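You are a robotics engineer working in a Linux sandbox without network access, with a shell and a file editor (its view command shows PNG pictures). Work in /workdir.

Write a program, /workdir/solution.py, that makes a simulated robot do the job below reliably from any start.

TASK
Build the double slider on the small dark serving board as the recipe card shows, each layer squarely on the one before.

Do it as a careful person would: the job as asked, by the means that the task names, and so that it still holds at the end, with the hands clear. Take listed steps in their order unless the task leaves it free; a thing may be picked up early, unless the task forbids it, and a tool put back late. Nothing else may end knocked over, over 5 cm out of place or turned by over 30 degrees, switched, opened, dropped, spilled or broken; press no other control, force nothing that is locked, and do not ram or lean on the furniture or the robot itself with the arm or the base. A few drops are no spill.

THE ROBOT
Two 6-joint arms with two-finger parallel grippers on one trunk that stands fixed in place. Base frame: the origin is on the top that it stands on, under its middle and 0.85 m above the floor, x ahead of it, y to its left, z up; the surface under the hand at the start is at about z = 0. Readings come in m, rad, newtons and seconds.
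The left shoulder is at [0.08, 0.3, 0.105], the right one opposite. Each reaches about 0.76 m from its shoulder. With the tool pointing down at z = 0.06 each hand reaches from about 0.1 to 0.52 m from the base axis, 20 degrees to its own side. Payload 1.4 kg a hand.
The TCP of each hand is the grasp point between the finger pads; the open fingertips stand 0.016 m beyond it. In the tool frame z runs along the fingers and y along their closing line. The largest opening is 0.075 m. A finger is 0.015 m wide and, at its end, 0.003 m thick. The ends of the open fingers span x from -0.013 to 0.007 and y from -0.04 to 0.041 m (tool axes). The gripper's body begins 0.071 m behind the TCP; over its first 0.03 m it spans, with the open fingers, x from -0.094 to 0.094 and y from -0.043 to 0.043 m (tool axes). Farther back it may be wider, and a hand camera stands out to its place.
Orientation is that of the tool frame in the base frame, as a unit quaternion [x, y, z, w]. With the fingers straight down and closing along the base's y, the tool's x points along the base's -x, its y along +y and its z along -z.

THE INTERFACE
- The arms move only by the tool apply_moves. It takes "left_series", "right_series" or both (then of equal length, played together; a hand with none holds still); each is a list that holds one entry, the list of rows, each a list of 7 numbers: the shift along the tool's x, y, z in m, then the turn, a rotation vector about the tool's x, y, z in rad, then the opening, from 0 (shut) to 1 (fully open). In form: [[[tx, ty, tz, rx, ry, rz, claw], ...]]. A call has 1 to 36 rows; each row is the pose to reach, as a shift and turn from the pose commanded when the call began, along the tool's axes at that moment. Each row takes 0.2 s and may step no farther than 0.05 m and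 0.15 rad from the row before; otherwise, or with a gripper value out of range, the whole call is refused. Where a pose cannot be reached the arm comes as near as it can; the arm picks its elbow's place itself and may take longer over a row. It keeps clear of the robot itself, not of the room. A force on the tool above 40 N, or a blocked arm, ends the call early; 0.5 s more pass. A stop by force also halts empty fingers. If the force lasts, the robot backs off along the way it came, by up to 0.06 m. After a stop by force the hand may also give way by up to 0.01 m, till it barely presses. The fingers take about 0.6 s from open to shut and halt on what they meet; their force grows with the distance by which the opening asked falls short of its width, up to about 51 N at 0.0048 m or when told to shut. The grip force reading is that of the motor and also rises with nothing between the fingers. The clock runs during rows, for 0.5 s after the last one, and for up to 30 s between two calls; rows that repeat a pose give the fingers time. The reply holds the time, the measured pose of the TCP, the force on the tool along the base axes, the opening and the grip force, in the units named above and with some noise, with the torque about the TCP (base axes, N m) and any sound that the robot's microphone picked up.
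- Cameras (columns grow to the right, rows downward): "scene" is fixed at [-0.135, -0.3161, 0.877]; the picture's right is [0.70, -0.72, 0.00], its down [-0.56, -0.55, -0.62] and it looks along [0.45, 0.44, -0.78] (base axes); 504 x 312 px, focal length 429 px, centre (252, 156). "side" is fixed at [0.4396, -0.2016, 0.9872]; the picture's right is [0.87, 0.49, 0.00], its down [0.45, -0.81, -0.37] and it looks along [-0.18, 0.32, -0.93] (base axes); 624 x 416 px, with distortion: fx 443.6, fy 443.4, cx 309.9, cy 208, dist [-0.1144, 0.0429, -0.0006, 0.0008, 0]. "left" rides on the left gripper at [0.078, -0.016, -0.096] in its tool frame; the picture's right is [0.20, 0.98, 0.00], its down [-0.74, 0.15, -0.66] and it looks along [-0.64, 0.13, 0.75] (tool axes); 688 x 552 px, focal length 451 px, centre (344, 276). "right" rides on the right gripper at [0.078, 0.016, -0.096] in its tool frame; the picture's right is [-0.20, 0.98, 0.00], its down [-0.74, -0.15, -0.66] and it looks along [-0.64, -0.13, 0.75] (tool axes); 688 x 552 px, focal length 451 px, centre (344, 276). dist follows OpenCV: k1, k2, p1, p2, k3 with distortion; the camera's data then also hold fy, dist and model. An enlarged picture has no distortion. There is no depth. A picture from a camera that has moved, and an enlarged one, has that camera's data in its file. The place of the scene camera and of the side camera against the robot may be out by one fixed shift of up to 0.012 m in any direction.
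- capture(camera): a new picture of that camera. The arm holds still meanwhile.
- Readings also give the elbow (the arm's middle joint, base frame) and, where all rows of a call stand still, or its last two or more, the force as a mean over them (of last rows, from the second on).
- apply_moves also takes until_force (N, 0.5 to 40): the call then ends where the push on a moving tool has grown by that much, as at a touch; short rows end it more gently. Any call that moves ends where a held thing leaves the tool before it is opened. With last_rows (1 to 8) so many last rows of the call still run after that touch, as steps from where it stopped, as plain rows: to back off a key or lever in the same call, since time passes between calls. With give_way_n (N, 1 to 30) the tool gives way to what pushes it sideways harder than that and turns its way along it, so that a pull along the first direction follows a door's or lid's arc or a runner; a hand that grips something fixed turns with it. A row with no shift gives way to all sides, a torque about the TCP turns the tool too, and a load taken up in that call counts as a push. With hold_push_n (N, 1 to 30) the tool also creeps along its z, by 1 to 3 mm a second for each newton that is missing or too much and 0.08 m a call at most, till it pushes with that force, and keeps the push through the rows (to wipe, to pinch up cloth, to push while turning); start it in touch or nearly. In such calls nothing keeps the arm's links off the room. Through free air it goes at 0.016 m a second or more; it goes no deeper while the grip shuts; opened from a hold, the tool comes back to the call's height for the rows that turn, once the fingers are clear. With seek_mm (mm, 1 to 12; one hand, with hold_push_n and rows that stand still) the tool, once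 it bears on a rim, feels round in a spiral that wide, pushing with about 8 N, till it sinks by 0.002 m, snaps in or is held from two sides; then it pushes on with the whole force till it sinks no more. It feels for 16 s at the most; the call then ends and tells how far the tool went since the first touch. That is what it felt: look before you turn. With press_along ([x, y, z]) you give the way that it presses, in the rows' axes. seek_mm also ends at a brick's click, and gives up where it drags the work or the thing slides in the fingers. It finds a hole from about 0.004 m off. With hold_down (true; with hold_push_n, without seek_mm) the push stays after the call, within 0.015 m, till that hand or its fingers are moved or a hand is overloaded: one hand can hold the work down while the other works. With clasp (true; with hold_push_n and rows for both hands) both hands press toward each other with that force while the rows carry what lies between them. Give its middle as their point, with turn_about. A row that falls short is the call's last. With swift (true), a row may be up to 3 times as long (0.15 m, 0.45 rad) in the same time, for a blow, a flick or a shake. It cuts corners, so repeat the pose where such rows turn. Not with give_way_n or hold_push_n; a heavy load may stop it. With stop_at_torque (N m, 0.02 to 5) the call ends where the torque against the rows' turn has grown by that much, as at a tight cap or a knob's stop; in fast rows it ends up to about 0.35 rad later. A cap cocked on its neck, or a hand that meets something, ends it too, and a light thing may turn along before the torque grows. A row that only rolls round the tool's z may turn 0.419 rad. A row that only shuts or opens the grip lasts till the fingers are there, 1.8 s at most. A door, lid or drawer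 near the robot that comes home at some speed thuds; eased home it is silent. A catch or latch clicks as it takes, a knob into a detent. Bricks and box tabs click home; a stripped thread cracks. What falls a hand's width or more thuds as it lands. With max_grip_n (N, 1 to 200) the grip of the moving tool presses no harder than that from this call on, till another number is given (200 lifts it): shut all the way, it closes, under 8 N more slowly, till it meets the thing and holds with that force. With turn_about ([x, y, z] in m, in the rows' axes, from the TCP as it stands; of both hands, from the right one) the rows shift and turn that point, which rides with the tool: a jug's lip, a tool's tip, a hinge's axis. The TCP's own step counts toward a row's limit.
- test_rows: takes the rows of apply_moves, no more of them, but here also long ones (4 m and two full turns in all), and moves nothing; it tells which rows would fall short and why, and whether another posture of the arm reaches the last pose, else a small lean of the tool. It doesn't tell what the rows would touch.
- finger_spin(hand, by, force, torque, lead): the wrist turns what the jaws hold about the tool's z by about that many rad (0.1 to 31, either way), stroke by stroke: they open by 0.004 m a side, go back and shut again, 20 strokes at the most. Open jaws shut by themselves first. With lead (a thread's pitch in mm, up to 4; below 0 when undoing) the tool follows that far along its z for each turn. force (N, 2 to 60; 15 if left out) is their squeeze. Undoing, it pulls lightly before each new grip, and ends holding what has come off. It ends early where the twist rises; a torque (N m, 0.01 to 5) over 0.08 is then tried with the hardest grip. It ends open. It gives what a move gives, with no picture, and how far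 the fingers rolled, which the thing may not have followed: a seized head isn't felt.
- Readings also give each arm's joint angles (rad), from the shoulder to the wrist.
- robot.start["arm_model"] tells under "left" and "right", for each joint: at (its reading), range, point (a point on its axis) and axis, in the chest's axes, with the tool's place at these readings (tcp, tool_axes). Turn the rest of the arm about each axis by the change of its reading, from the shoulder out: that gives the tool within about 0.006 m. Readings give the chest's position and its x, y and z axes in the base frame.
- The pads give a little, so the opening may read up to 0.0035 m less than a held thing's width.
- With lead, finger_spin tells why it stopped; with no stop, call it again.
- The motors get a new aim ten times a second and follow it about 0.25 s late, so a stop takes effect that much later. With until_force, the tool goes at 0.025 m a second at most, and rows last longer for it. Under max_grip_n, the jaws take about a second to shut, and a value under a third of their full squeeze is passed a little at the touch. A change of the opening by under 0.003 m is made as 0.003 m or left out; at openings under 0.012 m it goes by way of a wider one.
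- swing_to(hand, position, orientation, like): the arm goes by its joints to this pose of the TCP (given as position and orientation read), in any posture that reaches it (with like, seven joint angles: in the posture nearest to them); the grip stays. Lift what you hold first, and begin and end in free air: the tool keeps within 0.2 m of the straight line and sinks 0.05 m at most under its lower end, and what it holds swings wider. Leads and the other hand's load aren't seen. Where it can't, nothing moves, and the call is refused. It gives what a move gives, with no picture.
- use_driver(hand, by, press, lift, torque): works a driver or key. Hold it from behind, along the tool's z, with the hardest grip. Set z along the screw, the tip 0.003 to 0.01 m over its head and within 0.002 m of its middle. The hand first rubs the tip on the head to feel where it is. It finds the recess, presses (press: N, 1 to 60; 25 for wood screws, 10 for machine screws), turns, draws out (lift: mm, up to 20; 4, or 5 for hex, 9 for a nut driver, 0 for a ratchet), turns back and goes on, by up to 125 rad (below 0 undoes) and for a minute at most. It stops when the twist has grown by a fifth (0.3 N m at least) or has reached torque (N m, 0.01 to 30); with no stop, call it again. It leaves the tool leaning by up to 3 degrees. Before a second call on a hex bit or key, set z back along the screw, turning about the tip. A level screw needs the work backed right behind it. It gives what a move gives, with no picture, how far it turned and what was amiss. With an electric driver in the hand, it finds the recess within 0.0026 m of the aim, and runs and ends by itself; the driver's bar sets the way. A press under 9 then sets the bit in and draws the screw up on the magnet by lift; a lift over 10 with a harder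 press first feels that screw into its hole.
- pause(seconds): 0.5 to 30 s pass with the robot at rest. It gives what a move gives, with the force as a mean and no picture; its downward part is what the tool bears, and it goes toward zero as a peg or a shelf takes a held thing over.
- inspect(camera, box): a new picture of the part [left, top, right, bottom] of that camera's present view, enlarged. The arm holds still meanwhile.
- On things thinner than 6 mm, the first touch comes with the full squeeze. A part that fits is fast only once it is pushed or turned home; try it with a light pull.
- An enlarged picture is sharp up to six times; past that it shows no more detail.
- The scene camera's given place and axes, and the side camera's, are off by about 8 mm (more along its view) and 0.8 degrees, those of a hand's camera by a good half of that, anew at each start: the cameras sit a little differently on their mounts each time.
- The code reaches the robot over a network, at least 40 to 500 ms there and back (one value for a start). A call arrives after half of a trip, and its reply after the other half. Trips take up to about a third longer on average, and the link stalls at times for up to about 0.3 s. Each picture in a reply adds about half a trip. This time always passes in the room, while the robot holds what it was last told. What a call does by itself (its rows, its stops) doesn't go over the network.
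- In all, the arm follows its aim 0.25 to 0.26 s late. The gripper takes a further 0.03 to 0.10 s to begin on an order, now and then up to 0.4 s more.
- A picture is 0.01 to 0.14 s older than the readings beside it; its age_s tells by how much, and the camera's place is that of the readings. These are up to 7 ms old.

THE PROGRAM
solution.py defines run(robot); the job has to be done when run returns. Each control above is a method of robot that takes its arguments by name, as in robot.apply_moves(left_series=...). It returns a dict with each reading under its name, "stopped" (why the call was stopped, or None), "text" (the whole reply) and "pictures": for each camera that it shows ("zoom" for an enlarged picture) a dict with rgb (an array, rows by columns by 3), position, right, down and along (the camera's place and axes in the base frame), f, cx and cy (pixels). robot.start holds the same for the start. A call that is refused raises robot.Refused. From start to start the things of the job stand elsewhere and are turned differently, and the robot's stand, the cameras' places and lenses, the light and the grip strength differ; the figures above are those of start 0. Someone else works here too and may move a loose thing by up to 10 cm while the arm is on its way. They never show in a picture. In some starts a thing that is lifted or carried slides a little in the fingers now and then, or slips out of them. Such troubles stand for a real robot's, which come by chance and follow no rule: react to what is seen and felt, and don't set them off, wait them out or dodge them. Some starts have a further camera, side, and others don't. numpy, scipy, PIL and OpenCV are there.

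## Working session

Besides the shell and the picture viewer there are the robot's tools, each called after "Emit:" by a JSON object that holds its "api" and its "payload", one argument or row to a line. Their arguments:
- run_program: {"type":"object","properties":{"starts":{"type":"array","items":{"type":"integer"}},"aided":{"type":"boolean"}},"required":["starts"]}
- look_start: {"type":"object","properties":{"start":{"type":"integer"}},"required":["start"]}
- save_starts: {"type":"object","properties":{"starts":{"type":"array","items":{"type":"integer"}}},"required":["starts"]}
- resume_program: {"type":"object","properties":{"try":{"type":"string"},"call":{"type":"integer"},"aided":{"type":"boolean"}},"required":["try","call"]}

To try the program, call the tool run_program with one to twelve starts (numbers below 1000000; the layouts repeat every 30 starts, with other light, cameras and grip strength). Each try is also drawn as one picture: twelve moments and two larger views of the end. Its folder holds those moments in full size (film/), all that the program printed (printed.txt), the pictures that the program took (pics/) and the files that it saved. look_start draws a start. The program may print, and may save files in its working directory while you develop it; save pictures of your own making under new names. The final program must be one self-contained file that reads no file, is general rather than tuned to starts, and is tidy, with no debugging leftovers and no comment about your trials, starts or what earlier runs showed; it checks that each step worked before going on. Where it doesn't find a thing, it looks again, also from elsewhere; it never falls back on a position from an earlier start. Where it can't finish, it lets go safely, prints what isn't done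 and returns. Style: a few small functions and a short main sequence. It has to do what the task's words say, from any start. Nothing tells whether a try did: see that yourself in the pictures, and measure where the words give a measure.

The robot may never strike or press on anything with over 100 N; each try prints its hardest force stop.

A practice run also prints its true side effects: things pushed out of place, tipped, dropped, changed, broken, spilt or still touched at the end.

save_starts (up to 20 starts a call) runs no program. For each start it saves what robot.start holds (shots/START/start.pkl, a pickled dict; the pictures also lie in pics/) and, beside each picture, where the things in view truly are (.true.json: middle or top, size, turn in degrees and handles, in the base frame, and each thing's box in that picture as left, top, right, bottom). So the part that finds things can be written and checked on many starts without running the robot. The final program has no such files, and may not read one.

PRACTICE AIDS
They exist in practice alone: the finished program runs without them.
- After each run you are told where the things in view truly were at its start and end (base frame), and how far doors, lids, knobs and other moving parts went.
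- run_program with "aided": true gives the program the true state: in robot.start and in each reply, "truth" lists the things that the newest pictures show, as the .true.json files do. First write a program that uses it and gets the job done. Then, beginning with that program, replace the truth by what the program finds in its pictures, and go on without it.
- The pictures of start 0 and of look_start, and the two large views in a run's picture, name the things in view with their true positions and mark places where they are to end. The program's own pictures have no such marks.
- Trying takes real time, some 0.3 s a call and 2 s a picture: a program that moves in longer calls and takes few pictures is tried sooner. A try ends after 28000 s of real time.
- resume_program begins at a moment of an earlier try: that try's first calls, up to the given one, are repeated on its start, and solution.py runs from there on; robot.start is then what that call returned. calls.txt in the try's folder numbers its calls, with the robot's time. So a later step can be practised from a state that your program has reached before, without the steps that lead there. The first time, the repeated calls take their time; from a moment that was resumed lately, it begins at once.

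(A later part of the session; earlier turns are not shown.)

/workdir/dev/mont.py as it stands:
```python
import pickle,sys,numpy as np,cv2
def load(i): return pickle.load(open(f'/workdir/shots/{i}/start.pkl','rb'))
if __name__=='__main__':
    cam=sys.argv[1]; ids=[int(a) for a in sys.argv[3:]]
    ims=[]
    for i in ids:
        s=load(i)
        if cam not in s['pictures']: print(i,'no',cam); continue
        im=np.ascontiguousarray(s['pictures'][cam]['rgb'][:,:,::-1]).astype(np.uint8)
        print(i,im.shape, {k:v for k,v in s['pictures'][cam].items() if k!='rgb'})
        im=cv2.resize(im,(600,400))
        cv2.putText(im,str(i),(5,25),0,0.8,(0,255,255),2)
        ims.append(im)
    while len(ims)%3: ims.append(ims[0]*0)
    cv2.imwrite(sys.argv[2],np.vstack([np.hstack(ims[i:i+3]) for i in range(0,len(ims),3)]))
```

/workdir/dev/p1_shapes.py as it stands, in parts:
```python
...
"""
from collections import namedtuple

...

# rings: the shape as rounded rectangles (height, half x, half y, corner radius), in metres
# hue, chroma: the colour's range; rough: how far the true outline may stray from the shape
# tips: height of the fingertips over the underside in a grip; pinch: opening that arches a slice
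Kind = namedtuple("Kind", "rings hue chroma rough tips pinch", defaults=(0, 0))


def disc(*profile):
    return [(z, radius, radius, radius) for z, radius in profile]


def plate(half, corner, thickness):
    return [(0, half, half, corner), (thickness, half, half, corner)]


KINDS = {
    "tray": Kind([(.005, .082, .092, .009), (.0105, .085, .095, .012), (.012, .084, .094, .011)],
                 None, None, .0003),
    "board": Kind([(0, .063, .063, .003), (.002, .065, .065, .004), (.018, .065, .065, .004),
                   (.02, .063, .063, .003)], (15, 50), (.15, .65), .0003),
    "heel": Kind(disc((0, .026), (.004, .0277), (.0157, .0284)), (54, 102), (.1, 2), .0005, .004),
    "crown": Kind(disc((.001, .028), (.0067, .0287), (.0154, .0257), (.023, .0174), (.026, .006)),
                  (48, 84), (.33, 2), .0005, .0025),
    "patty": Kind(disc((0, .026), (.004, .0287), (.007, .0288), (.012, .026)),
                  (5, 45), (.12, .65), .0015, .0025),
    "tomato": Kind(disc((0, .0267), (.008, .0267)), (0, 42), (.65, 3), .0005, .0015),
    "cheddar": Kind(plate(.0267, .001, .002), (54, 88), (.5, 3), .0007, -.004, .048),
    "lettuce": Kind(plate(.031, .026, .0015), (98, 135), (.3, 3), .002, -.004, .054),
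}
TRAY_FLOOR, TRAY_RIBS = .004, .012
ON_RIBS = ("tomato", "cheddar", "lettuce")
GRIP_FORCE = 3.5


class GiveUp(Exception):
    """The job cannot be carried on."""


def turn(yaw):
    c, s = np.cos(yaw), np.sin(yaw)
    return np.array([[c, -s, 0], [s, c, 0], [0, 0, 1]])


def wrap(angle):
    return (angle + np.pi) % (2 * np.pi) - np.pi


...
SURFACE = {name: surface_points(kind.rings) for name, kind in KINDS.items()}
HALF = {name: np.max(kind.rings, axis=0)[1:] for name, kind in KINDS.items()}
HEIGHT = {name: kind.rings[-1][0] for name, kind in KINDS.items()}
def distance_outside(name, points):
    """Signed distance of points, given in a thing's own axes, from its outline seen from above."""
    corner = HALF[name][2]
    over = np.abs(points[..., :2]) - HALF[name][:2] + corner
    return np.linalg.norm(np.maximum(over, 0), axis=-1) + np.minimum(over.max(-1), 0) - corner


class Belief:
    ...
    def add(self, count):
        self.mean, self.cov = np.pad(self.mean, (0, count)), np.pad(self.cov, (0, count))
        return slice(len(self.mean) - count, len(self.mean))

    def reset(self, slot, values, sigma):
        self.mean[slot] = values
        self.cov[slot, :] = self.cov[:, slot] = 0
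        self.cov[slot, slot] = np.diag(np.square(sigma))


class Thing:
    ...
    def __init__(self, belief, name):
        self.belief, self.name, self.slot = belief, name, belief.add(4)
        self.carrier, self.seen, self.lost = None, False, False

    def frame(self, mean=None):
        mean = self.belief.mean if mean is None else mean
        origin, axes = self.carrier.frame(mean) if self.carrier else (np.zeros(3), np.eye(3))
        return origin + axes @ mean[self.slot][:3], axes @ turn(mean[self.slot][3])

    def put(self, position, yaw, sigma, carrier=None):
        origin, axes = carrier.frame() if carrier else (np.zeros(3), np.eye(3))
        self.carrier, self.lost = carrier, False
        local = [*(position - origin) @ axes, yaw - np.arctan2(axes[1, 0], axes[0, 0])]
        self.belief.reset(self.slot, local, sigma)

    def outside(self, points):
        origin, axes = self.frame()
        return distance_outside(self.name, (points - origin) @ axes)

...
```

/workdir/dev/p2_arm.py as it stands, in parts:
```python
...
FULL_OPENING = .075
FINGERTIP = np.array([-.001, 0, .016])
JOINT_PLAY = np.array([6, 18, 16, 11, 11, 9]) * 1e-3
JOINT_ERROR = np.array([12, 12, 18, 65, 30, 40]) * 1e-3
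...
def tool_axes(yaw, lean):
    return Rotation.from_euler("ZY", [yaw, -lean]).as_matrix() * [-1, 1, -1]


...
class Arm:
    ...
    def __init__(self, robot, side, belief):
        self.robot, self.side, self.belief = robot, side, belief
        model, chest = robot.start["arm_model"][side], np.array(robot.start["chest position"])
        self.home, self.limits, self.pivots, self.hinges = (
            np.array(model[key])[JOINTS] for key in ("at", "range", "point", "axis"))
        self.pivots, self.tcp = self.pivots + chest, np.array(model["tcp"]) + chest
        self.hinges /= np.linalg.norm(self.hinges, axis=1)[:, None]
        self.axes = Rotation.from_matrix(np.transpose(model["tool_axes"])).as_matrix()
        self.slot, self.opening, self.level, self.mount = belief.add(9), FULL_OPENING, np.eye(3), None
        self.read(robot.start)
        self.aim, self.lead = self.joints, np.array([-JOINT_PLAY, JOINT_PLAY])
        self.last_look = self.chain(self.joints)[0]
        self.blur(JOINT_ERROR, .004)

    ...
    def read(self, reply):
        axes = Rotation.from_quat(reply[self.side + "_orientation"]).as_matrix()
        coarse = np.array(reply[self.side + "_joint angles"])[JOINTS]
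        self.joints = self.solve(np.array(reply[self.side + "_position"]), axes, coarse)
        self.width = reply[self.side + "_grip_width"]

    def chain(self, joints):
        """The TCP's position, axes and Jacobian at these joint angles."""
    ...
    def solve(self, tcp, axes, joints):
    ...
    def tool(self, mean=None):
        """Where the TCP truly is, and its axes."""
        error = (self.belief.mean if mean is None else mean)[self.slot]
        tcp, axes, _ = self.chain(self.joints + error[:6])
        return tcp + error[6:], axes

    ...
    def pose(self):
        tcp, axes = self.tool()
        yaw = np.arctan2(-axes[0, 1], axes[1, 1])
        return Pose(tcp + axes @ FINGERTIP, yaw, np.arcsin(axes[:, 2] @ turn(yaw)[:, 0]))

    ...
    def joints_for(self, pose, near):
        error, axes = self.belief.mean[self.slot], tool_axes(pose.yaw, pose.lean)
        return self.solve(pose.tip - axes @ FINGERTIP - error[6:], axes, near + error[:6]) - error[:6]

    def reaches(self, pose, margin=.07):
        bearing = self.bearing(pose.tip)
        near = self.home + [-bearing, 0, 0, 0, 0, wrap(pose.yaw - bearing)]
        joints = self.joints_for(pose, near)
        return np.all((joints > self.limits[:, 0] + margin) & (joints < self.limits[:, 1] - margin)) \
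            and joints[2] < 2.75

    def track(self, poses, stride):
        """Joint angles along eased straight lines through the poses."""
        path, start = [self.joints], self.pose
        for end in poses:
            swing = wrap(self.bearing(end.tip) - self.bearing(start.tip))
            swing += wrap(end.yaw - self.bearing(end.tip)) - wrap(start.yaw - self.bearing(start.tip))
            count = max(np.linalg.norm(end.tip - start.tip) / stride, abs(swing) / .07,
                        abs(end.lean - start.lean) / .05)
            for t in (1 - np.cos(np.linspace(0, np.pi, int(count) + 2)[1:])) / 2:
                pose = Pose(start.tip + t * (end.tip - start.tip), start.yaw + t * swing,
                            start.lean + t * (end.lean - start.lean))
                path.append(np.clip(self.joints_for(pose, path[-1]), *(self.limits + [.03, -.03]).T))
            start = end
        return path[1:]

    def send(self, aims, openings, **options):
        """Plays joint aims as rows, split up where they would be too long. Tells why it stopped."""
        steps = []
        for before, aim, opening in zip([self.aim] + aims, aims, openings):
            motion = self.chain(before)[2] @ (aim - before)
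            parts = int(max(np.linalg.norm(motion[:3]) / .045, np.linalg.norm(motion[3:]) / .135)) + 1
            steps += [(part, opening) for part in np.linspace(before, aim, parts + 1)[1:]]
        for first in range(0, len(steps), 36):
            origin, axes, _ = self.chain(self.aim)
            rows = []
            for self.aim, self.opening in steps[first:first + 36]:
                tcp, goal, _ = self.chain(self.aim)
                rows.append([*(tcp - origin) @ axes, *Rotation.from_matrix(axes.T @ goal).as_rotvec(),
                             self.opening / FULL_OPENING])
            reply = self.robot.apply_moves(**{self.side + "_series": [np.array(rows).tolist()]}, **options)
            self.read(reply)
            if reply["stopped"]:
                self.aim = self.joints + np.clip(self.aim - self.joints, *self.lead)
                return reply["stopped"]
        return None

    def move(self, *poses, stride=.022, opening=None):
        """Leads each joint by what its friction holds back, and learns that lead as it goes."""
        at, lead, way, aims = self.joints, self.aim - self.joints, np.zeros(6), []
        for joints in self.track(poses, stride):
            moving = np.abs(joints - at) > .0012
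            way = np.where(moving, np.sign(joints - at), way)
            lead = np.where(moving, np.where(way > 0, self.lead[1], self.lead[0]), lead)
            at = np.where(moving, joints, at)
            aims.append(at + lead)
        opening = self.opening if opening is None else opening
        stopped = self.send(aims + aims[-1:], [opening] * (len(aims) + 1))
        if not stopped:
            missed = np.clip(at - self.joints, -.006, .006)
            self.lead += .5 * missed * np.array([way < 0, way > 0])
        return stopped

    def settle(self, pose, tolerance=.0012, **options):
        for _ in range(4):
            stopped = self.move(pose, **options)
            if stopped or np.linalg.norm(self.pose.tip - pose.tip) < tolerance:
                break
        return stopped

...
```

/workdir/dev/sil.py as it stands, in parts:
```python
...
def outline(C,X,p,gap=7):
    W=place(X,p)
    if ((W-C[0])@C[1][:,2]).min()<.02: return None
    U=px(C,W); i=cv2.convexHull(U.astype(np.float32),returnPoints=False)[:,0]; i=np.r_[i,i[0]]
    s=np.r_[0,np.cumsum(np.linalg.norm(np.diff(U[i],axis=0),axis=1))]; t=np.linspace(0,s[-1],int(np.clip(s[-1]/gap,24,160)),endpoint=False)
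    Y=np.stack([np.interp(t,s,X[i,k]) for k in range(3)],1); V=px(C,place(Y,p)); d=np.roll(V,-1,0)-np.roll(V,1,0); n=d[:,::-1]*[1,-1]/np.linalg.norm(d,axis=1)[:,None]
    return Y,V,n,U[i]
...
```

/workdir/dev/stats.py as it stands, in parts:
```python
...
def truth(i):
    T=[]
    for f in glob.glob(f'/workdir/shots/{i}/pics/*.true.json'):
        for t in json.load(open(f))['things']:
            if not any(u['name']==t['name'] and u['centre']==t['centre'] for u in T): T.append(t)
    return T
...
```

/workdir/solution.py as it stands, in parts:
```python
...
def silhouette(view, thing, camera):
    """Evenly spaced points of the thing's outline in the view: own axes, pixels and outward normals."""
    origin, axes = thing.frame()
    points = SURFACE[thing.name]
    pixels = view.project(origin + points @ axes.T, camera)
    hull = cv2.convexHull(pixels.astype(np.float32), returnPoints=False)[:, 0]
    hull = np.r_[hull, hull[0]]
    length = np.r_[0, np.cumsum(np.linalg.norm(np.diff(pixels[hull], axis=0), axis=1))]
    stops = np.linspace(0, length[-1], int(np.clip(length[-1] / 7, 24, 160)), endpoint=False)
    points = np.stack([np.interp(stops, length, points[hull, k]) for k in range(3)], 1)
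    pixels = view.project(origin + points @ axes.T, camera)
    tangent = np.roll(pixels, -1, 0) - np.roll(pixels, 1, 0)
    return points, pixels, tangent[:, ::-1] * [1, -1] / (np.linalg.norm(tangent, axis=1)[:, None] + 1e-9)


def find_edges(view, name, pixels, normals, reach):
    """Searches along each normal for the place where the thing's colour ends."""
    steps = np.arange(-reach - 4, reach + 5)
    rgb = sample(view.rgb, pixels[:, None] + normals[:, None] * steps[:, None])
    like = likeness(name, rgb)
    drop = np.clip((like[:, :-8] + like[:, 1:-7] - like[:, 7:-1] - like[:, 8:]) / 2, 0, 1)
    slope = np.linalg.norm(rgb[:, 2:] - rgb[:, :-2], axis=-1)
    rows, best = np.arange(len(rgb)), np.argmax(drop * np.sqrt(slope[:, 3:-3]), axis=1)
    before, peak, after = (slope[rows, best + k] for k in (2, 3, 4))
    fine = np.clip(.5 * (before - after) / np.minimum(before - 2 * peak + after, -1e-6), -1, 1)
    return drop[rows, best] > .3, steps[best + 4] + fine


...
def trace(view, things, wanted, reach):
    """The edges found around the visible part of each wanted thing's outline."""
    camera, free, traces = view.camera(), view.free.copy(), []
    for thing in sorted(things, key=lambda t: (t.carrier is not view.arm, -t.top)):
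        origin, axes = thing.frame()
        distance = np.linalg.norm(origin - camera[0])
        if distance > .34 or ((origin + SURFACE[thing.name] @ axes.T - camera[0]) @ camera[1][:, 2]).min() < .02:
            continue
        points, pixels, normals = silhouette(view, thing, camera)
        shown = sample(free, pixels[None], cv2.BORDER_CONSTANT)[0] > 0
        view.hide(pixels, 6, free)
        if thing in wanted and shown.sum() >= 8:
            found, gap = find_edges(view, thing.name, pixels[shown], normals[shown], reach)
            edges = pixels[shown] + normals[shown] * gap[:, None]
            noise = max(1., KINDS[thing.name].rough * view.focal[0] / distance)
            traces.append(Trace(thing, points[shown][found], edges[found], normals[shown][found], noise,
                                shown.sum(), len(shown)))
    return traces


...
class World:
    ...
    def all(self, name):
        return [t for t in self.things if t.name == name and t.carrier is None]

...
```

```bash
cd /workdir/dev; python3 - <<'E'
import re
s=open('p1_shapes.py').read()
a=s.index('# rings: the shape'); b=s.index('class GiveUp')
s=s[:a]+'''# rings: the shape as rounded rectangles (height, half x, half y, corner radius), in metres
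# hue, chroma: the range of its colour; rough: how far its outline may stray from that shape
# tips: height of the fingertips over its underside in a grip; grip: the opening that holds it
Kind = namedtuple("Kind", "rings hue chroma rough tips grip", defaults=(0, 0))


def disc(*profile):
    return [(z, radius, radius, radius) for z, radius in profile]


def plate(half, corner, thickness):
    return [(0, half, half, corner), (thickness, half, half, corner)]


KINDS = {
    "tray": Kind([(.005, .082, .092, .009), (.0105, .085, .095, .012), (.012, .084, .094, .011)],
                 None, None, .0003),
    "board": Kind([(0, .063, .063, .003), (.002, .065, .065, .004), (.018, .065, .065, .004),
                   (.02, .063, .063, .003)], (15, 50), (.15, .65), .0003),
    "heel": Kind(disc((0, .026), (.004, .0277), (.0157, .0284)), (68, 102), (.1, .55), .0005, .004, .051),
    "crown": Kind(disc((.001, .028), (.0067, .0287), (.0154, .0257), (.023, .0174), (.026, .006)),
                  (48, 84), (.42, 1.3), .0005, .0025, .049),
    "patty": Kind(disc((0, .026), (.004, .0287), (.007, .0288), (.012, .026)),
                  (5, 45), (.12, .65), .0015, .0025, .051),
    "tomato": Kind(disc((0, .0267), (.008, .0267)), (0, 42), (.65, 3), .0005, -.001, .046),
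    "cheddar": Kind(plate(.0267, .001, .002), (54, 88), (.55, 3), .0007, -.0045, .047),
    "lettuce": Kind(plate(.031, .026, .0015), (98, 135), (.3, 3), .002, -.0045, .053),
}
LIMP = ("cheddar", "lettuce")
ON_RIBS = LIMP + ("tomato",)
TRAY_FLOOR, TRAY_RIBS = .004, .012
GRIP_FORCE = 3.5


'''+s[b:]
s=s.replace('''        self.cov[slot, slot] = np.diag(np.square(sigma))
''','''        self.loosen(slot, sigma)

    def loosen(self, slot, sigma):
        self.cov[slot, slot] += np.diag(np.square(sigma))

    def state(self):
        return self.mean.copy(), self.cov.copy()

    def restore(self, state):
        self.mean, self.cov = state[0].copy(), state[1].copy()
''')
s=s.replace('''        self.carrier, self.seen, self.lost = None, False, False
''','''        self.carrier, self.squeezed_to, self.ever_seen, self.lost = None, None, False, True
        belief.loosen(self.slot, [1] * 4)
''')
s=s.replace('''    def put(self, position, yaw, sigma, carrier=None):''','''    def put(self, position, yaw, sigma, carrier=None, squeezed_to=None):''')
s=s.replace("self.carrier, self.lost = carrier, False","self.carrier, self.squeezed_to, self.lost = carrier, squeezed_to, False")
s=s.replace('''    def outside(self, points):''','''    def deformed(self, points):
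        """Between the fingers a thing gets narrower, and a limp one arches up."""
        if not self.squeezed_to or self.name == "tomato":
            return points
        full = 2 * HALF[self.name][1]
        width = min(self.squeezed_to, full)
        arch = (self.name in LIMP) * 2 / np.pi * np.sqrt(width * (full - width))
        return points * [1, width / full, 1] + np.outer(arch * np.cos(np.pi * points[:, 1] / full), [0, 0, 1])

    def outside(self, points):''')
open('p1_shapes.py','w').write(s)

s=open('p2_arm.py').read()
s=s.replace('''        self.slot, self.opening, self.level, self.mount = belief.add(9), FULL_OPENING, np.eye(3), None
        self.read(robot.start)
''','''        self.slot, self.opening, self.level = belief.add(9), FULL_OPENING, np.eye(3)
        self.read(robot.start)
''')
s=s.replace('''        self.last_look = self.chain(self.joints)[0]
        self.blur(JOINT_ERROR, .004)''','''        self.blur(JOINT_ERROR, .004)''')
a=s.index('    def reaches('); b=s.index('    def track(')
s=s[:a]+'''    def reaches(self, pose, margin=.08):
        """Within the joints' ranges, and with the hand clear of the trunk and the arms' bases."""
        hand = pose.tip + (HAND - FINGERTIP) @ tool_axes(pose.yaw, pose.lean).T
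        posts = np.array([(0, 0), self.pivots[0, :2], self.pivots[0, :2] * [1, -1]])
        if np.linalg.norm(hand[:, None, :2] - posts, axis=-1).min() < .09:
            return False
        bearing = self.bearing(pose.tip)
        joints = self.joints_for(pose, self.home + [-bearing, 0, 0, 0, 0, wrap(pose.yaw - bearing)])
        return np.all(np.abs(joints - self.limits.mean(1)) < np.ptp(self.limits, axis=1) / 2 - margin) \\
            and joints[2] < 2.75

'''+s[b:]
s=s.replace('''JOINT_PLAY =''','''HAND = np.array([(x, y, -.071) for x in (-.094, 0, .094) for y in (-.043, 0, .043)])
JOINT_PLAY =''',1)
s=s.replace('''            if reply["stopped"]:
                self.aim = self.joints + np.clip(self.aim - self.joints, *self.lead)
                return reply["stopped"]
''','''            if reply["stopped"]:
                self.aim = self.joints
                return reply["stopped"]
            if "out of reach" in reply["text"]:
                self.aim = self.joints + np.clip(self.aim - self.joints, *self.lead)
                return "out of reach"
''')
s=s.replace("stopped = self.send(aims + aims[-1:], [opening] * (len(aims) + 1))","stopped = self.send(aims + aims[-1:] * 3, opening)")
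s=s.replace("self.lead += .5 * missed","self.lead += .3 * missed")
s=s.replace("def send(self, aims, openings, **options):","def send(self, aims, opening, **options):")
a=s.index('        steps = []'); b=s.index('            reply = self.robot.apply')
s=s[:a]+'''        steps, self.opening = [], opening
        for before, aim in zip([self.aim] + aims, aims):
            motion = self.chain(before)[2] @ (aim - before)
            parts = int(max(np.linalg.norm(motion[:3]) / .045, np.linalg.norm(motion[3:]) / .135)) + 1
            steps += list(np.linspace(before, aim, parts + 1)[1:])
        for first in range(0, len(steps), 36):
            origin, axes, _ = self.chain(self.aim)
            rows = []
            for self.aim in steps[first:first + 36]:
                tcp, goal, _ = self.chain(self.aim)
                rows.append([*(tcp - origin) @ axes, *Rotation.from_matrix(axes.T @ goal).as_rotvec(),
                             opening / FULL_OPENING])
'''+s[b:]
a=s.index('    def settle(')
s=s[:a]+'''    def settle(self, pose, **options):
        for _ in range(3):
            stopped = self.move(pose, **options)
            if stopped or np.linalg.norm(self.pose.tip - pose.tip) < .0017:
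                break
        return stopped

    def fingers(self, opening):
        """Gently sets the opening, and waits until the fingers have come to rest."""
        for _ in range(4):
            before = self.width
            self.send([self.aim] * 3, opening, max_grip_n=GRIP_FORCE)
            if min(abs(self.width - before) / .0006, abs(self.width - opening) / .0015) < 1:
                break


'''
open('p2_arm.py','w').write(s)
E
cat > p3_see.py <<'E'
# ---------------------------------------------------------------- pictures

# the side view of a finger in the tool's axes; y counts outward from its inner face
FINGER = np.array([(-.0432, 0, -.035), (-.0263, 0, -.01), (-.0065, 0, .016), (.0055, 0, .016),
                   (.0055, .0028, .016), (.006, .0058, -.004), (.0072, .0094, -.02), (.007, .0184, -.04)])
FINGER_ROOT = np.array([(.012, 0, -.065), (.012, .04, -.06), (-.05, 0, -.06)])
GRIPPER_ROW = 455
CAMERA_MOUNT = {"left": ((.0783, -.0164, -.0967), (-.5999, -.4882, 1.3035)),
                "right": ((.0782, .0162, -.0961), (-.515, -.6331, 1.6895))}
CELL = .002
TABLE = np.stack(np.meshgrid(np.arange(-.06, .68, CELL), np.arange(-.6, .6, CELL), indexing="ij"), -1)


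def ramp(value, low, high):
    return np.clip((value - low) / (high - low), 0, 1)


def smooth(image, sigma):
    return cv2.GaussianBlur(image, (0, 0), sigma)


def sample(image, pixels, border=cv2.BORDER_REPLICATE):
    pixels = np.clip(pixels, -1e4, 1e4).astype(np.float32)
    return cv2.remap(image, pixels[..., 0], pixels[..., 1], cv2.INTER_LINEAR, borderMode=border)


def blank_out(mask, pixels, margin):
    hull = cv2.convexHull(np.clip(pixels, -1e4, 1e4).astype(np.int32))
    cv2.fillConvexPoly(mask, hull, 0)
    cv2.polylines(mask, [hull], True, 0, 2 * margin)


def given_camera(picture):
    axes = np.transpose([picture[key] for key in ("right", "down", "along")])
    return np.array(picture["position"]), Rotation.from_matrix(axes).as_matrix()


class View:
    """A picture with its camera. Hue and chroma come from channel ratios, which shade hardly changes."""

    def __init__(self, picture, hand=None):
        self.rgb, self.hand, self.given = smooth(picture["rgb"].astype(np.float32), .8), hand, given_camera(picture)
        self.focal = np.array([picture["f"], picture.get("fy", picture["f"])])
        self.centre = np.array([picture["cx"], picture["cy"]]) - .5
        self.distortion, self.reach = picture.get("dist"), .46 if hand else 3
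        log = np.log(self.rgb + 8)
        red, yellow = log[..., 0] - log[..., 1], log[..., 1] - log[..., 2]
        self.hue, self.chroma, self.light = np.degrees(np.arctan2(yellow, red)), np.hypot(red, yellow), log.mean(-1)
        self.free = np.pad(np.ones(np.subtract(self.light.shape, 8), np.uint8), 4)
        self.off_board, self.maps = np.ones_like(self.free), {}

    def camera(self, mean=None):
        if not self.hand:
            return self.given
        (tcp, axes), (offset, turned) = self.hand.arm.tool(mean), self.hand.mount
        return tcp + axes @ offset, axes @ turned

    def project(self, points, camera):
        local = (points - camera[0]) @ camera[1]
        ray = local[..., :2] / np.maximum(local[..., 2:], 1e-3)
        if self.distortion is not None:
            square = np.minimum(np.square(ray).sum(-1, keepdims=True), 1.5)
            ray = ray * (1 + self.distortion[0] * square + self.distortion[1] * square ** 2)
        return ray * self.focal + self.centre

    def speckle(self):
        xx, yy, xy = (cv2.Sobel(smooth(np.log(self.rgb.mean(-1) + 20), 3), -1, *order)
                      for order in ((2, 0), (0, 2), (1, 1)))
        return ramp(smooth(np.abs(np.abs(xx + yy) / 2 - np.hypot((xx - yy) / 2, xy)), 4), .0014, .0028)

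    def likeness(self, name):
        """How much each pixel looks like the thing. On the board only its speckle tells a patty."""
        if name not in self.maps:
            if name == "tray":
                self.maps[name] = .9 * self.light - self.chroma
            elif name == "speckle":
                self.maps[name] = self.speckle()
            else:
                (first, last), (low, high) = KINDS[name].hue, KINDS[name].chroma
                self.maps[name] = ramp(np.minimum(self.hue - first, last - self.hue), -5, 5) \
                    * ramp(self.chroma, .6 * low, 1.4 * low) * ramp(self.chroma, 1.15 * high, .85 * high)
        if name == "patty" and not self.off_board.all():
            return self.maps[name] * np.maximum(self.off_board, self.likeness("speckle"))
        return self.maps[name]


class HandCamera:
    """A hand camera. It learns where it sits from the outlines of the fingers in its first pictures."""

    def __init__(self, arm):
        self.arm, self.finger_views = arm, []
        offset, turned = CAMERA_MOUNT[arm.side]
        self.nominal = self.mount = np.array(offset), Rotation.from_rotvec(turned).as_matrix()
        self.last_place, axes, _ = arm.chain(arm.joints)
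        position, given_axes = given_camera(arm.robot.start["pictures"][arm.side])
        self.tool_in_camera = (self.last_place - position) @ given_axes, given_axes.T @ axes

    def capture(self, empty):
        arm = self.arm
        view = View(arm.robot.capture(camera=arm.side)["pictures"][arm.side], self)
        place = view.given[0] + view.given[1] @ self.tool_in_camera[0]
        arm.joints = arm.solve(place, view.given[1] @ self.tool_in_camera[1], arm.joints)
        share = min(1, .3 + np.linalg.norm(place - self.last_place) / .15)
        arm.blur(.004 * share, .0012 * share)
        self.last_place = place
        if empty and len(self.finger_views) < 5:
            self.finger_views.append((view, arm.width))
            before, self.mount = self.mount, self.find_mount()
            arm.blur(0, np.linalg.norm(self.mount[0] - before[0]))
        finger = np.vstack([FINGER, FINGER_ROOT]) + [0, arm.width / 2, 0]
        for side in (1, -1):
            blank_out(view.free, view.project(finger * [1, side, 1], self.mount), 6)
        view.free[GRIPPER_ROW:] = 0
        return view

    def find_mount(self):
        offset, turned = self.nominal
        along = np.tile(np.diff(FINGER, axis=0), (6, 1))
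        edge = np.tile(FINGER[:-1], (6, 1)) + along * np.linspace(.1, .9, 6).repeat(len(FINGER) - 1)[:, None]
        for span, count, blur in ((.013, 27, 2.), (.0015, 13, 1.), (.0003, 7, .8)):
            steps = np.linspace(-span, span, count)
            trials, score = offset + np.stack(np.meshgrid(steps, steps, steps), -1).reshape(-1, 1, 3), 0
            for (view, width), side in product(self.finger_views, ([1, 1, 1], [1, -1, 1])):
                image = smooth(np.sqrt(view.rgb + 4), blur)
                points, ahead = ((p + [0, width / 2, 0]) * side for p in (edge, edge + .01 * along))
                normal = (view.project(ahead, self.nominal) - view.project(points, self.nominal))[:, ::-1]
                normal *= [blur, -blur] / np.linalg.norm(normal, axis=1)[:, None]
                pixels = view.project(points, (trials, turned))
                contrast = np.abs(sample(image, pixels + normal) - sample(image, pixels - normal)).mean(-1)
                score = score + np.tanh(contrast / .7).sum(1)
            offset = trials[np.argmax(score), 0]
        return offset, turned


def silhouette(view, thing, camera):
    """Evenly spaced points of the thing's outline in the view: own axes, pixels and outward normals."""
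    origin, axes = thing.frame()
    points = SURFACE[thing.name]
    pixels = view.project(origin + points @ axes.T, camera)
    hull = cv2.convexHull(pixels.astype(np.float32), returnPoints=False)[:, 0]
    hull = np.r_[hull, hull[0]]
    length = np.r_[0, np.cumsum(np.linalg.norm(np.diff(pixels[hull], axis=0), axis=1))]
    stops = np.linspace(0, length[-1], int(np.clip(length[-1] / 7, 24, 160)), endpoint=False)
    points = thing.deformed(np.stack([np.interp(stops, length, points[hull, k]) for k in range(3)], 1))
    pixels = view.project(origin + points @ axes.T, camera)
    tangent = np.roll(pixels, -1, 0) - np.roll(pixels, 1, 0)
    return points, pixels, tangent[:, ::-1] * [1, -1] / (np.linalg.norm(tangent, axis=1)[:, None] + 1e-9)


def in_front(view, thing, camera):
    origin, axes = thing.frame()
    depth = (origin + SURFACE[thing.name] @ axes.T - camera[0]) @ camera[1][:, 2]
    return depth.min() > .02 and np.linalg.norm(origin - camera[0]) < view.reach


def find_edges(view, name, pixels, normals, reach):
    """Searches along each normal for the place where the thing's colour ends."""
    steps = np.arange(-reach - 4, reach + 5)
    lines = pixels[:, None] + normals[:, None] * steps[:, None]
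    rgb, like = sample(view.rgb, lines), sample(view.likeness(name), lines)
    if name == "heel":
        like = np.minimum(1, like + sample(view.likeness("crown"), lines))
    drop = np.clip((like[:, :-8] + like[:, 1:-7] - like[:, 7:-1] - like[:, 8:]) / 2, 0, 1)
    slope = np.linalg.norm(rgb[:, 2:] - rgb[:, :-2], axis=-1)
    rows, best = np.arange(len(rgb)), np.argmax(drop * np.sqrt(slope[:, 3:-3]), axis=1)
    before, peak, after = (slope[rows, best + k] for k in (2, 3, 4))
    fine = np.clip(.5 * (before - after) / np.minimum(before - 2 * peak + after, -1e-6), -1, 1)
    return drop[rows, best] > .3, steps[best + 4] + fine


Trace = namedtuple("Trace", "thing points pixels normals noise shown")
# the share of the visible outline that has an edge, and the share of the outline that is visible
Support = namedtuple("Support", "fit cover", defaults=(0, 0))


def trace(view, things, wanted, reach):
    """The edges found around the visible part of each wanted thing's outline."""
    camera, free, traces = view.camera(), view.free.copy(), []
    for thing in sorted(things, key=lambda t: (not t.squeezed_to, -t.top)):
        if not in_front(view, thing, camera):
            continue
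        points, pixels, normals = silhouette(view, thing, camera)
        shown = sample(free, pixels[None], cv2.BORDER_CONSTANT)[0] > 0
        blank_out(free, pixels, 6)
        if thing in wanted and shown.sum() >= 8:
            found, gap = find_edges(view, thing.name, pixels[shown], normals[shown], reach)
            edges = pixels[shown] + normals[shown] * gap[:, None]
            rough = max(KINDS[thing.name].rough, .0012 if thing.squeezed_to else 0)
            noise = max(1., rough * view.focal[0] / np.linalg.norm(thing.position - camera[0]))
            traces.append(Trace(thing, points[shown][found], edges[found], normals[shown][found], noise, shown))
    return traces


def misfits(view, traces, mean):
    camera, gaps = view.camera(mean), []
    for t in traces:
        origin, axes = t.thing.frame(mean)
        gaps.append(((view.project(origin + t.points @ axes.T, camera) - t.pixels) * t.normals).sum(1))
    return gaps


def align(view, belief, things, wanted):
    """Fits the arm's errors and the wanted things' places to the picture; gives each thing's Support."""
    prior, weight = belief.mean.copy(), np.linalg.inv(belief.cov)
    for reach in (36, 24, 14, 9, 7):
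        traces = trace(view, things, wanted, reach)
        if not traces:
            belief.mean = prior
            return {}
        owners = {view.hand.arm} | {owner for t in traces for owner in (t.thing, t.thing.carrier) if owner}
        noise = np.concatenate([np.full(len(t.points), t.noise) for t in traces])
        gaps = np.concatenate(misfits(view, traces, belief.mean))
        jacobian, step = np.zeros((len(gaps), len(prior))), np.zeros(len(prior))
        for k in np.concatenate([np.r_[owner.slot] for owner in owners]):
            nudged = belief.mean + 1e-6 * (np.arange(len(prior)) == k)
            jacobian[:, k] = (np.concatenate(misfits(view, traces, nudged)) - gaps) / 1e-6
        for scale in (reach / 2, reach / 4, reach / 7):
            trust = 1 / (1 + np.square((gaps + jacobian @ step) / np.maximum(scale, noise))) / np.square(2.5 * noise)
            hessian = weight + jacobian.T @ (jacobian * trust[:, None])
            step = -np.linalg.solve(hessian, weight @ (belief.mean - prior) + jacobian.T @ (trust * gaps))
        belief.mean = belief.mean + step
    belief.cov = np.linalg.inv(hessian)
    return {t.thing: Support((np.abs(gaps) < 1.2 + 1.5 * t.noise).sum() / t.shown.sum(), t.shown.mean())
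            for t, gaps in zip(traces, misfits(view, traces, belief.mean))}


Candidate = namedtuple("Candidate", "score name position yaw")


def candidates(view, name, height, free):
    """Places at that height where the picture, seen from above, has the thing's colour in its shape."""
    camera, rise = view.camera(), HEIGHT[name] * (.5 if name == "crown" else .8)
    near = np.abs(TABLE - camera[0][:2]) < view.reach
    plane = TABLE[near[:, 0, 0]][:, near[0, :, 1]]
    plane = np.dstack([plane, np.full(plane.shape[:2], height + rise)])
    pixels = view.project(plane, camera)
    valid = sample(free.astype(np.float32), pixels, cv2.BORDER_CONSTANT)
    valid *= np.linalg.norm(plane - camera[0], axis=-1) < view.reach
    like = sample(smooth(view.likeness(name), 1), pixels) * valid
    span = int(np.hypot(*HALF[name][:2]) / CELL) + 8
    cells = np.stack(np.meshgrid(*[np.arange(-span, span + 1) * CELL] * 2, [0], indexing="ij"), -1)[:, :, 0]
    found = []
    for yaw in np.radians(np.arange(0, {"tray": 180, "board": 90, "cheddar": 90}.get(name, 1), 9)):
        distance, means, cover = distance_outside(name, cells @ turn(yaw)), [], 1
        for band in ((distance > -.03) & (distance < -.001), (distance > .003) & (distance < .012)):
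            seen, total = (cv2.filter2D(image, -1, band / band.sum(), borderType=0) for image in (valid, like))
            means, cover = means + [total / (seen + .01)], np.minimum(cover, seen)
        score = (means[0] - means[1]) * ramp(cover, .1, .7)
        peaks = np.argwhere((score > .35) & (score == cv2.dilate(score, np.ones((21, 21)))))
        found += [Candidate(score[i, j], name, plane[i, j] - [0, 0, rise], yaw) for i, j in peaks]
    return found


def distinct(found, spacing):
    """The best candidates, without those that repeat a better one."""
    kept = []
    for new in sorted(found, key=lambda c: -c.score):
        if not any(np.linalg.norm(new.position - old.position) < spacing
                   and (new.name != "tray" or np.cos(2 * (new.yaw - old.yaw)) > -.7) for old in kept):
            kept.append(new)
    return kept


E
sed -i 's/^from collections import namedtuple/from collections import namedtuple\nfrom itertools import product/' p1_shapes.py
cat > t2.py <<'E'
import sys,time,numpy as np
ns={}; exec(open('p1_shapes.py').read()+open('p2_arm.py').read()+open('p3_see.py').read(),ns); globals().update(ns)
from mont import load; from stats import truth
for i in range(20):
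    s=load(i); T=truth(i); out=[]
    for c in('scene','side'):
        v=View(s['pictures'][c]); out.append(c+':')
        for n in('board','heel','crown','patty','tomato','cheddar','lettuce'):
            C=distinct(candidates(v,n,0 if n=='board' else .008,v.free),.05)[:3]
            o=''
            for k in C:
                d=min(np.linalg.norm(np.array(t['centre'][:2])-k.position[:2]) for t in T if n in t['name'])
                o+=('+' if d<.04 else '-')+'%d'%min(9,k.score*10)
            out.append(n[:2]+o.ljust(6))
    print('%2d'%i,*out)
E
time python3 t2.py
```

```text
 0 scene: bo+7     he+9     cr+8-3   pa+9+8-4 to+8     ch+8+8-6 le+8     side: bo+8     he+8     cr+8-6-6 pa+8+8-4 to+9     ch+9+9-7 le+9    
 1 scene: bo+4     he+8     cr+8-6-5 pa+8+8-4 to+9     ch+9+8-7 le       side: bo+8-3   he+9     cr+8-6-4 pa+9+9-4 to+9     ch+9+9-7 le+8    
 2 scene: bo+6     he+9     cr+9-5-4 pa+9+9-5 to+8     ch+8+8-7 le+8     side: bo+4-3   he+3     cr-8-8-3 pa-4+4-4 to+8     ch+8+8-3 le+8    
 3 scene: bo+5     he+8     cr-8-8+8 pa+8+8-4 to+9     ch+8+8-7 le+9     side: bo+7     he+9     cr-8-8+8 pa+6-4-4 to+8     ch+8+8-6 le+9    
 4 scene: bo+4     he+7     cr-8+7-7 pa+8+7-4 to+8     ch+8+8-5 le+8     side: bo+8     he+9     cr-8-8+8 pa+8+8-4 to+9     ch+9+8-6 le+9    
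 5 scene: bo+5     he+8     cr-8-8+8 pa+8+8-4 to+3     ch+8+8-7 le       side: bo+8     he+8     cr-8-8+8 pa+9+8-4 to+8     ch+8+8-6 le+9    
 6 scene: bo-5     he-6     cr-8-8-8 pa-8-8-4 to-8     ch-8-8-6 le-8     side: bo+8     he+9     cr-8+8-8 pa+9+9-4 to+9     ch+9+9-6 le+9    
 7 scene: bo+4-3   he+7     cr-7+6-6 pa+7+7-4 to+5     ch+9+8-6 le       side: bo+6     he+9-3-3 cr-8-8+7 pa+8+7-4 to+9     ch+8+8-4 le+8    
 8 scene: bo+7     he+6     cr+8-8-8 pa+8+8-4 to+8     ch+8+7-7 le+8     side: bo+7     he+7     cr-8-8+8 pa+8+8-4 to+8     ch+8-5+5 le+8    
 9 scene: bo+7     he+8     cr-8-8+8 pa+8+8-4 to+7     ch+8+8-6 le+8     side: bo+7     he+9     cr+8-8-8 pa+9+9-4 to+9     ch+9+8-7 le+9    
10 scene: bo+8     he+8     cr+9-8-8 pa+9+9-4 to+9     ch+9+9-7 le+9     side: bo+8     he+8     cr+8-8-7 pa+9+9-4 to+9     ch+9+9-7 le+9    
11 scene: bo       he+5     cr-8+7-5 pa+7+7-4 to+7     ch-7+6+4 le+8     side: bo+8     he+9     cr+8-8-8 pa+9+8-4 to+9     ch+8+8-7 le+9    
12 scene: bo+5     he+9     cr+8     pa+8-4-4 to+8     ch+8+8-7 le+8     side: bo+8     he+9     cr-8+7-6 pa+8+8-4 to+8     ch+8+8-5 le+8    
13 scene: bo+6     he+8     cr-8-8+8 pa+8+7-6 to       ch+7-6-5 le+8     side: bo+7     he+8     cr-8-7+5 pa-4-4-4 to+8     ch+7+4   le+8    
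14 scene: bo+3     he+7     cr+8-4-4 pa+9+9-5 to+7     ch+8+8-6 le+7     side: bo+6     he+3     cr-8-7-3 pa+6-4-4 to+8     ch+7+4   le+8    
15 scene: bo+5     he+8     cr-8-8+8 pa+8+8-4 to+8     ch+8+8-6 le+8     side: bo+8     he+9     cr+8-8-8 pa+9+9-4 to+9     ch+9+9-7 le+9    
16 scene: bo+7     he+8     cr-8-8+8 pa+8+8-4 to+9     ch+8-7+6 le+9     side: bo+8     he+9     cr+8-8-7 pa+9+9-4 to+9     ch+9+9-7 le+9    
17 scene: bo       he+8-4   cr+5-4-3 pa+8+7   to+8     ch+8+8   le+8     side: bo+8     he+8     cr-8-8+8 pa+8+8-4 to+8     ch+8+7-6 le+9    
18 scene: bo       he+7     cr-8+7-7 pa+7+7-4 to+3     ch+7-6+5 le+8     side: bo+8     he+9     cr+8-8-8 pa+9+8-4 to+9     ch+9+8-7 le+9    
19 scene: bo+5     he+7     cr+8-8-6 pa+7+7-4 to       ch+7-6+6 le       side: bo+8     he+9     cr+8-5-5 pa+9+9-4 to+9     ch+9+9-6 le+8    
real	0m47.377s
user	0m46.716s
sys	0m1.007s
```

```bash
cd /workdir/dev; cat > t3.py <<'E'
import sys,time,numpy as np
ns={}; exec(open('p1_shapes.py').read()+open('p2_arm.py').read()+open('p3_see.py').read(),ns); globals().update(ns)
from mont import load; from stats import truth
np.set_printoptions(precision=3,suppress=True)
for i in range(20):
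    s=load(i); T=truth(i); o=[]
    for c in('scene','side'):
        v=View(s['pictures'][c]); k=distinct(candidates(v,'heel',.004,v.free),.05)[0]
        o.append(k.position[:2]-[t['centre'][:2] for t in T if 'heel' in t['name']][0])
    print(i,*o,{k:v for k,v in s['pictures']['scene'].items() if k!='rgb'} if i==6 else '')
E
python3 t3.py
```

```text
0 [-0.005  0.007] [ 0.003 -0.009] 
1 [ 0.017 -0.017] [ 0.007 -0.001] 
2 [ 0.    -0.011] [ 0.006 -0.023] 
3 [ 0.014 -0.005] [-0.002 -0.007] 
4 [ 0.035 -0.022] [ 0.003 -0.002] 
5 [-0.002  0.002] [-0.01   0.002] 
6 [ 0.036 -0.037] [0.006 0.003] {'position': array([-0.33 ,  0.404,  1.099]), 'right': array([-0.674, -0.739,  0.   ]), 'down': array([-0.598,  0.545, -0.588]), 'along': array([ 0.435, -0.396, -0.809]), 'f': 428.6, 'cx': 252.0, 'cy': 156.0, 'age_s': 0.032}
7 [ 0.014 -0.022] [0.014 0.002] 
8 [ 0.006 -0.02 ] [ 0.01  -0.014] 
9 [0.014 0.017] [-0.004  0.009] 
10 [-0.014  0.006] [ 0.    -0.002] 
11 [-0.008 -0.039] [-0.006  0.003] 
12 [0.007 0.006] [-0.001  0.   ] 
13 [ 0.002 -0.006] [-0.002 -0.028] 
14 [-0.006 -0.008] [-0.008 -0.006] 
15 [ 0.005 -0.013] [-0.003 -0.001] 
16 [-0.007 -0.023] [0.003 0.001] 
17 [0.015 0.002] [ 0.013 -0.004] 
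18 [-0.019 -0.004] [-0.003  0.01 ] 
19 [-0.009 -0.004] [0.003 0.   ] 
```

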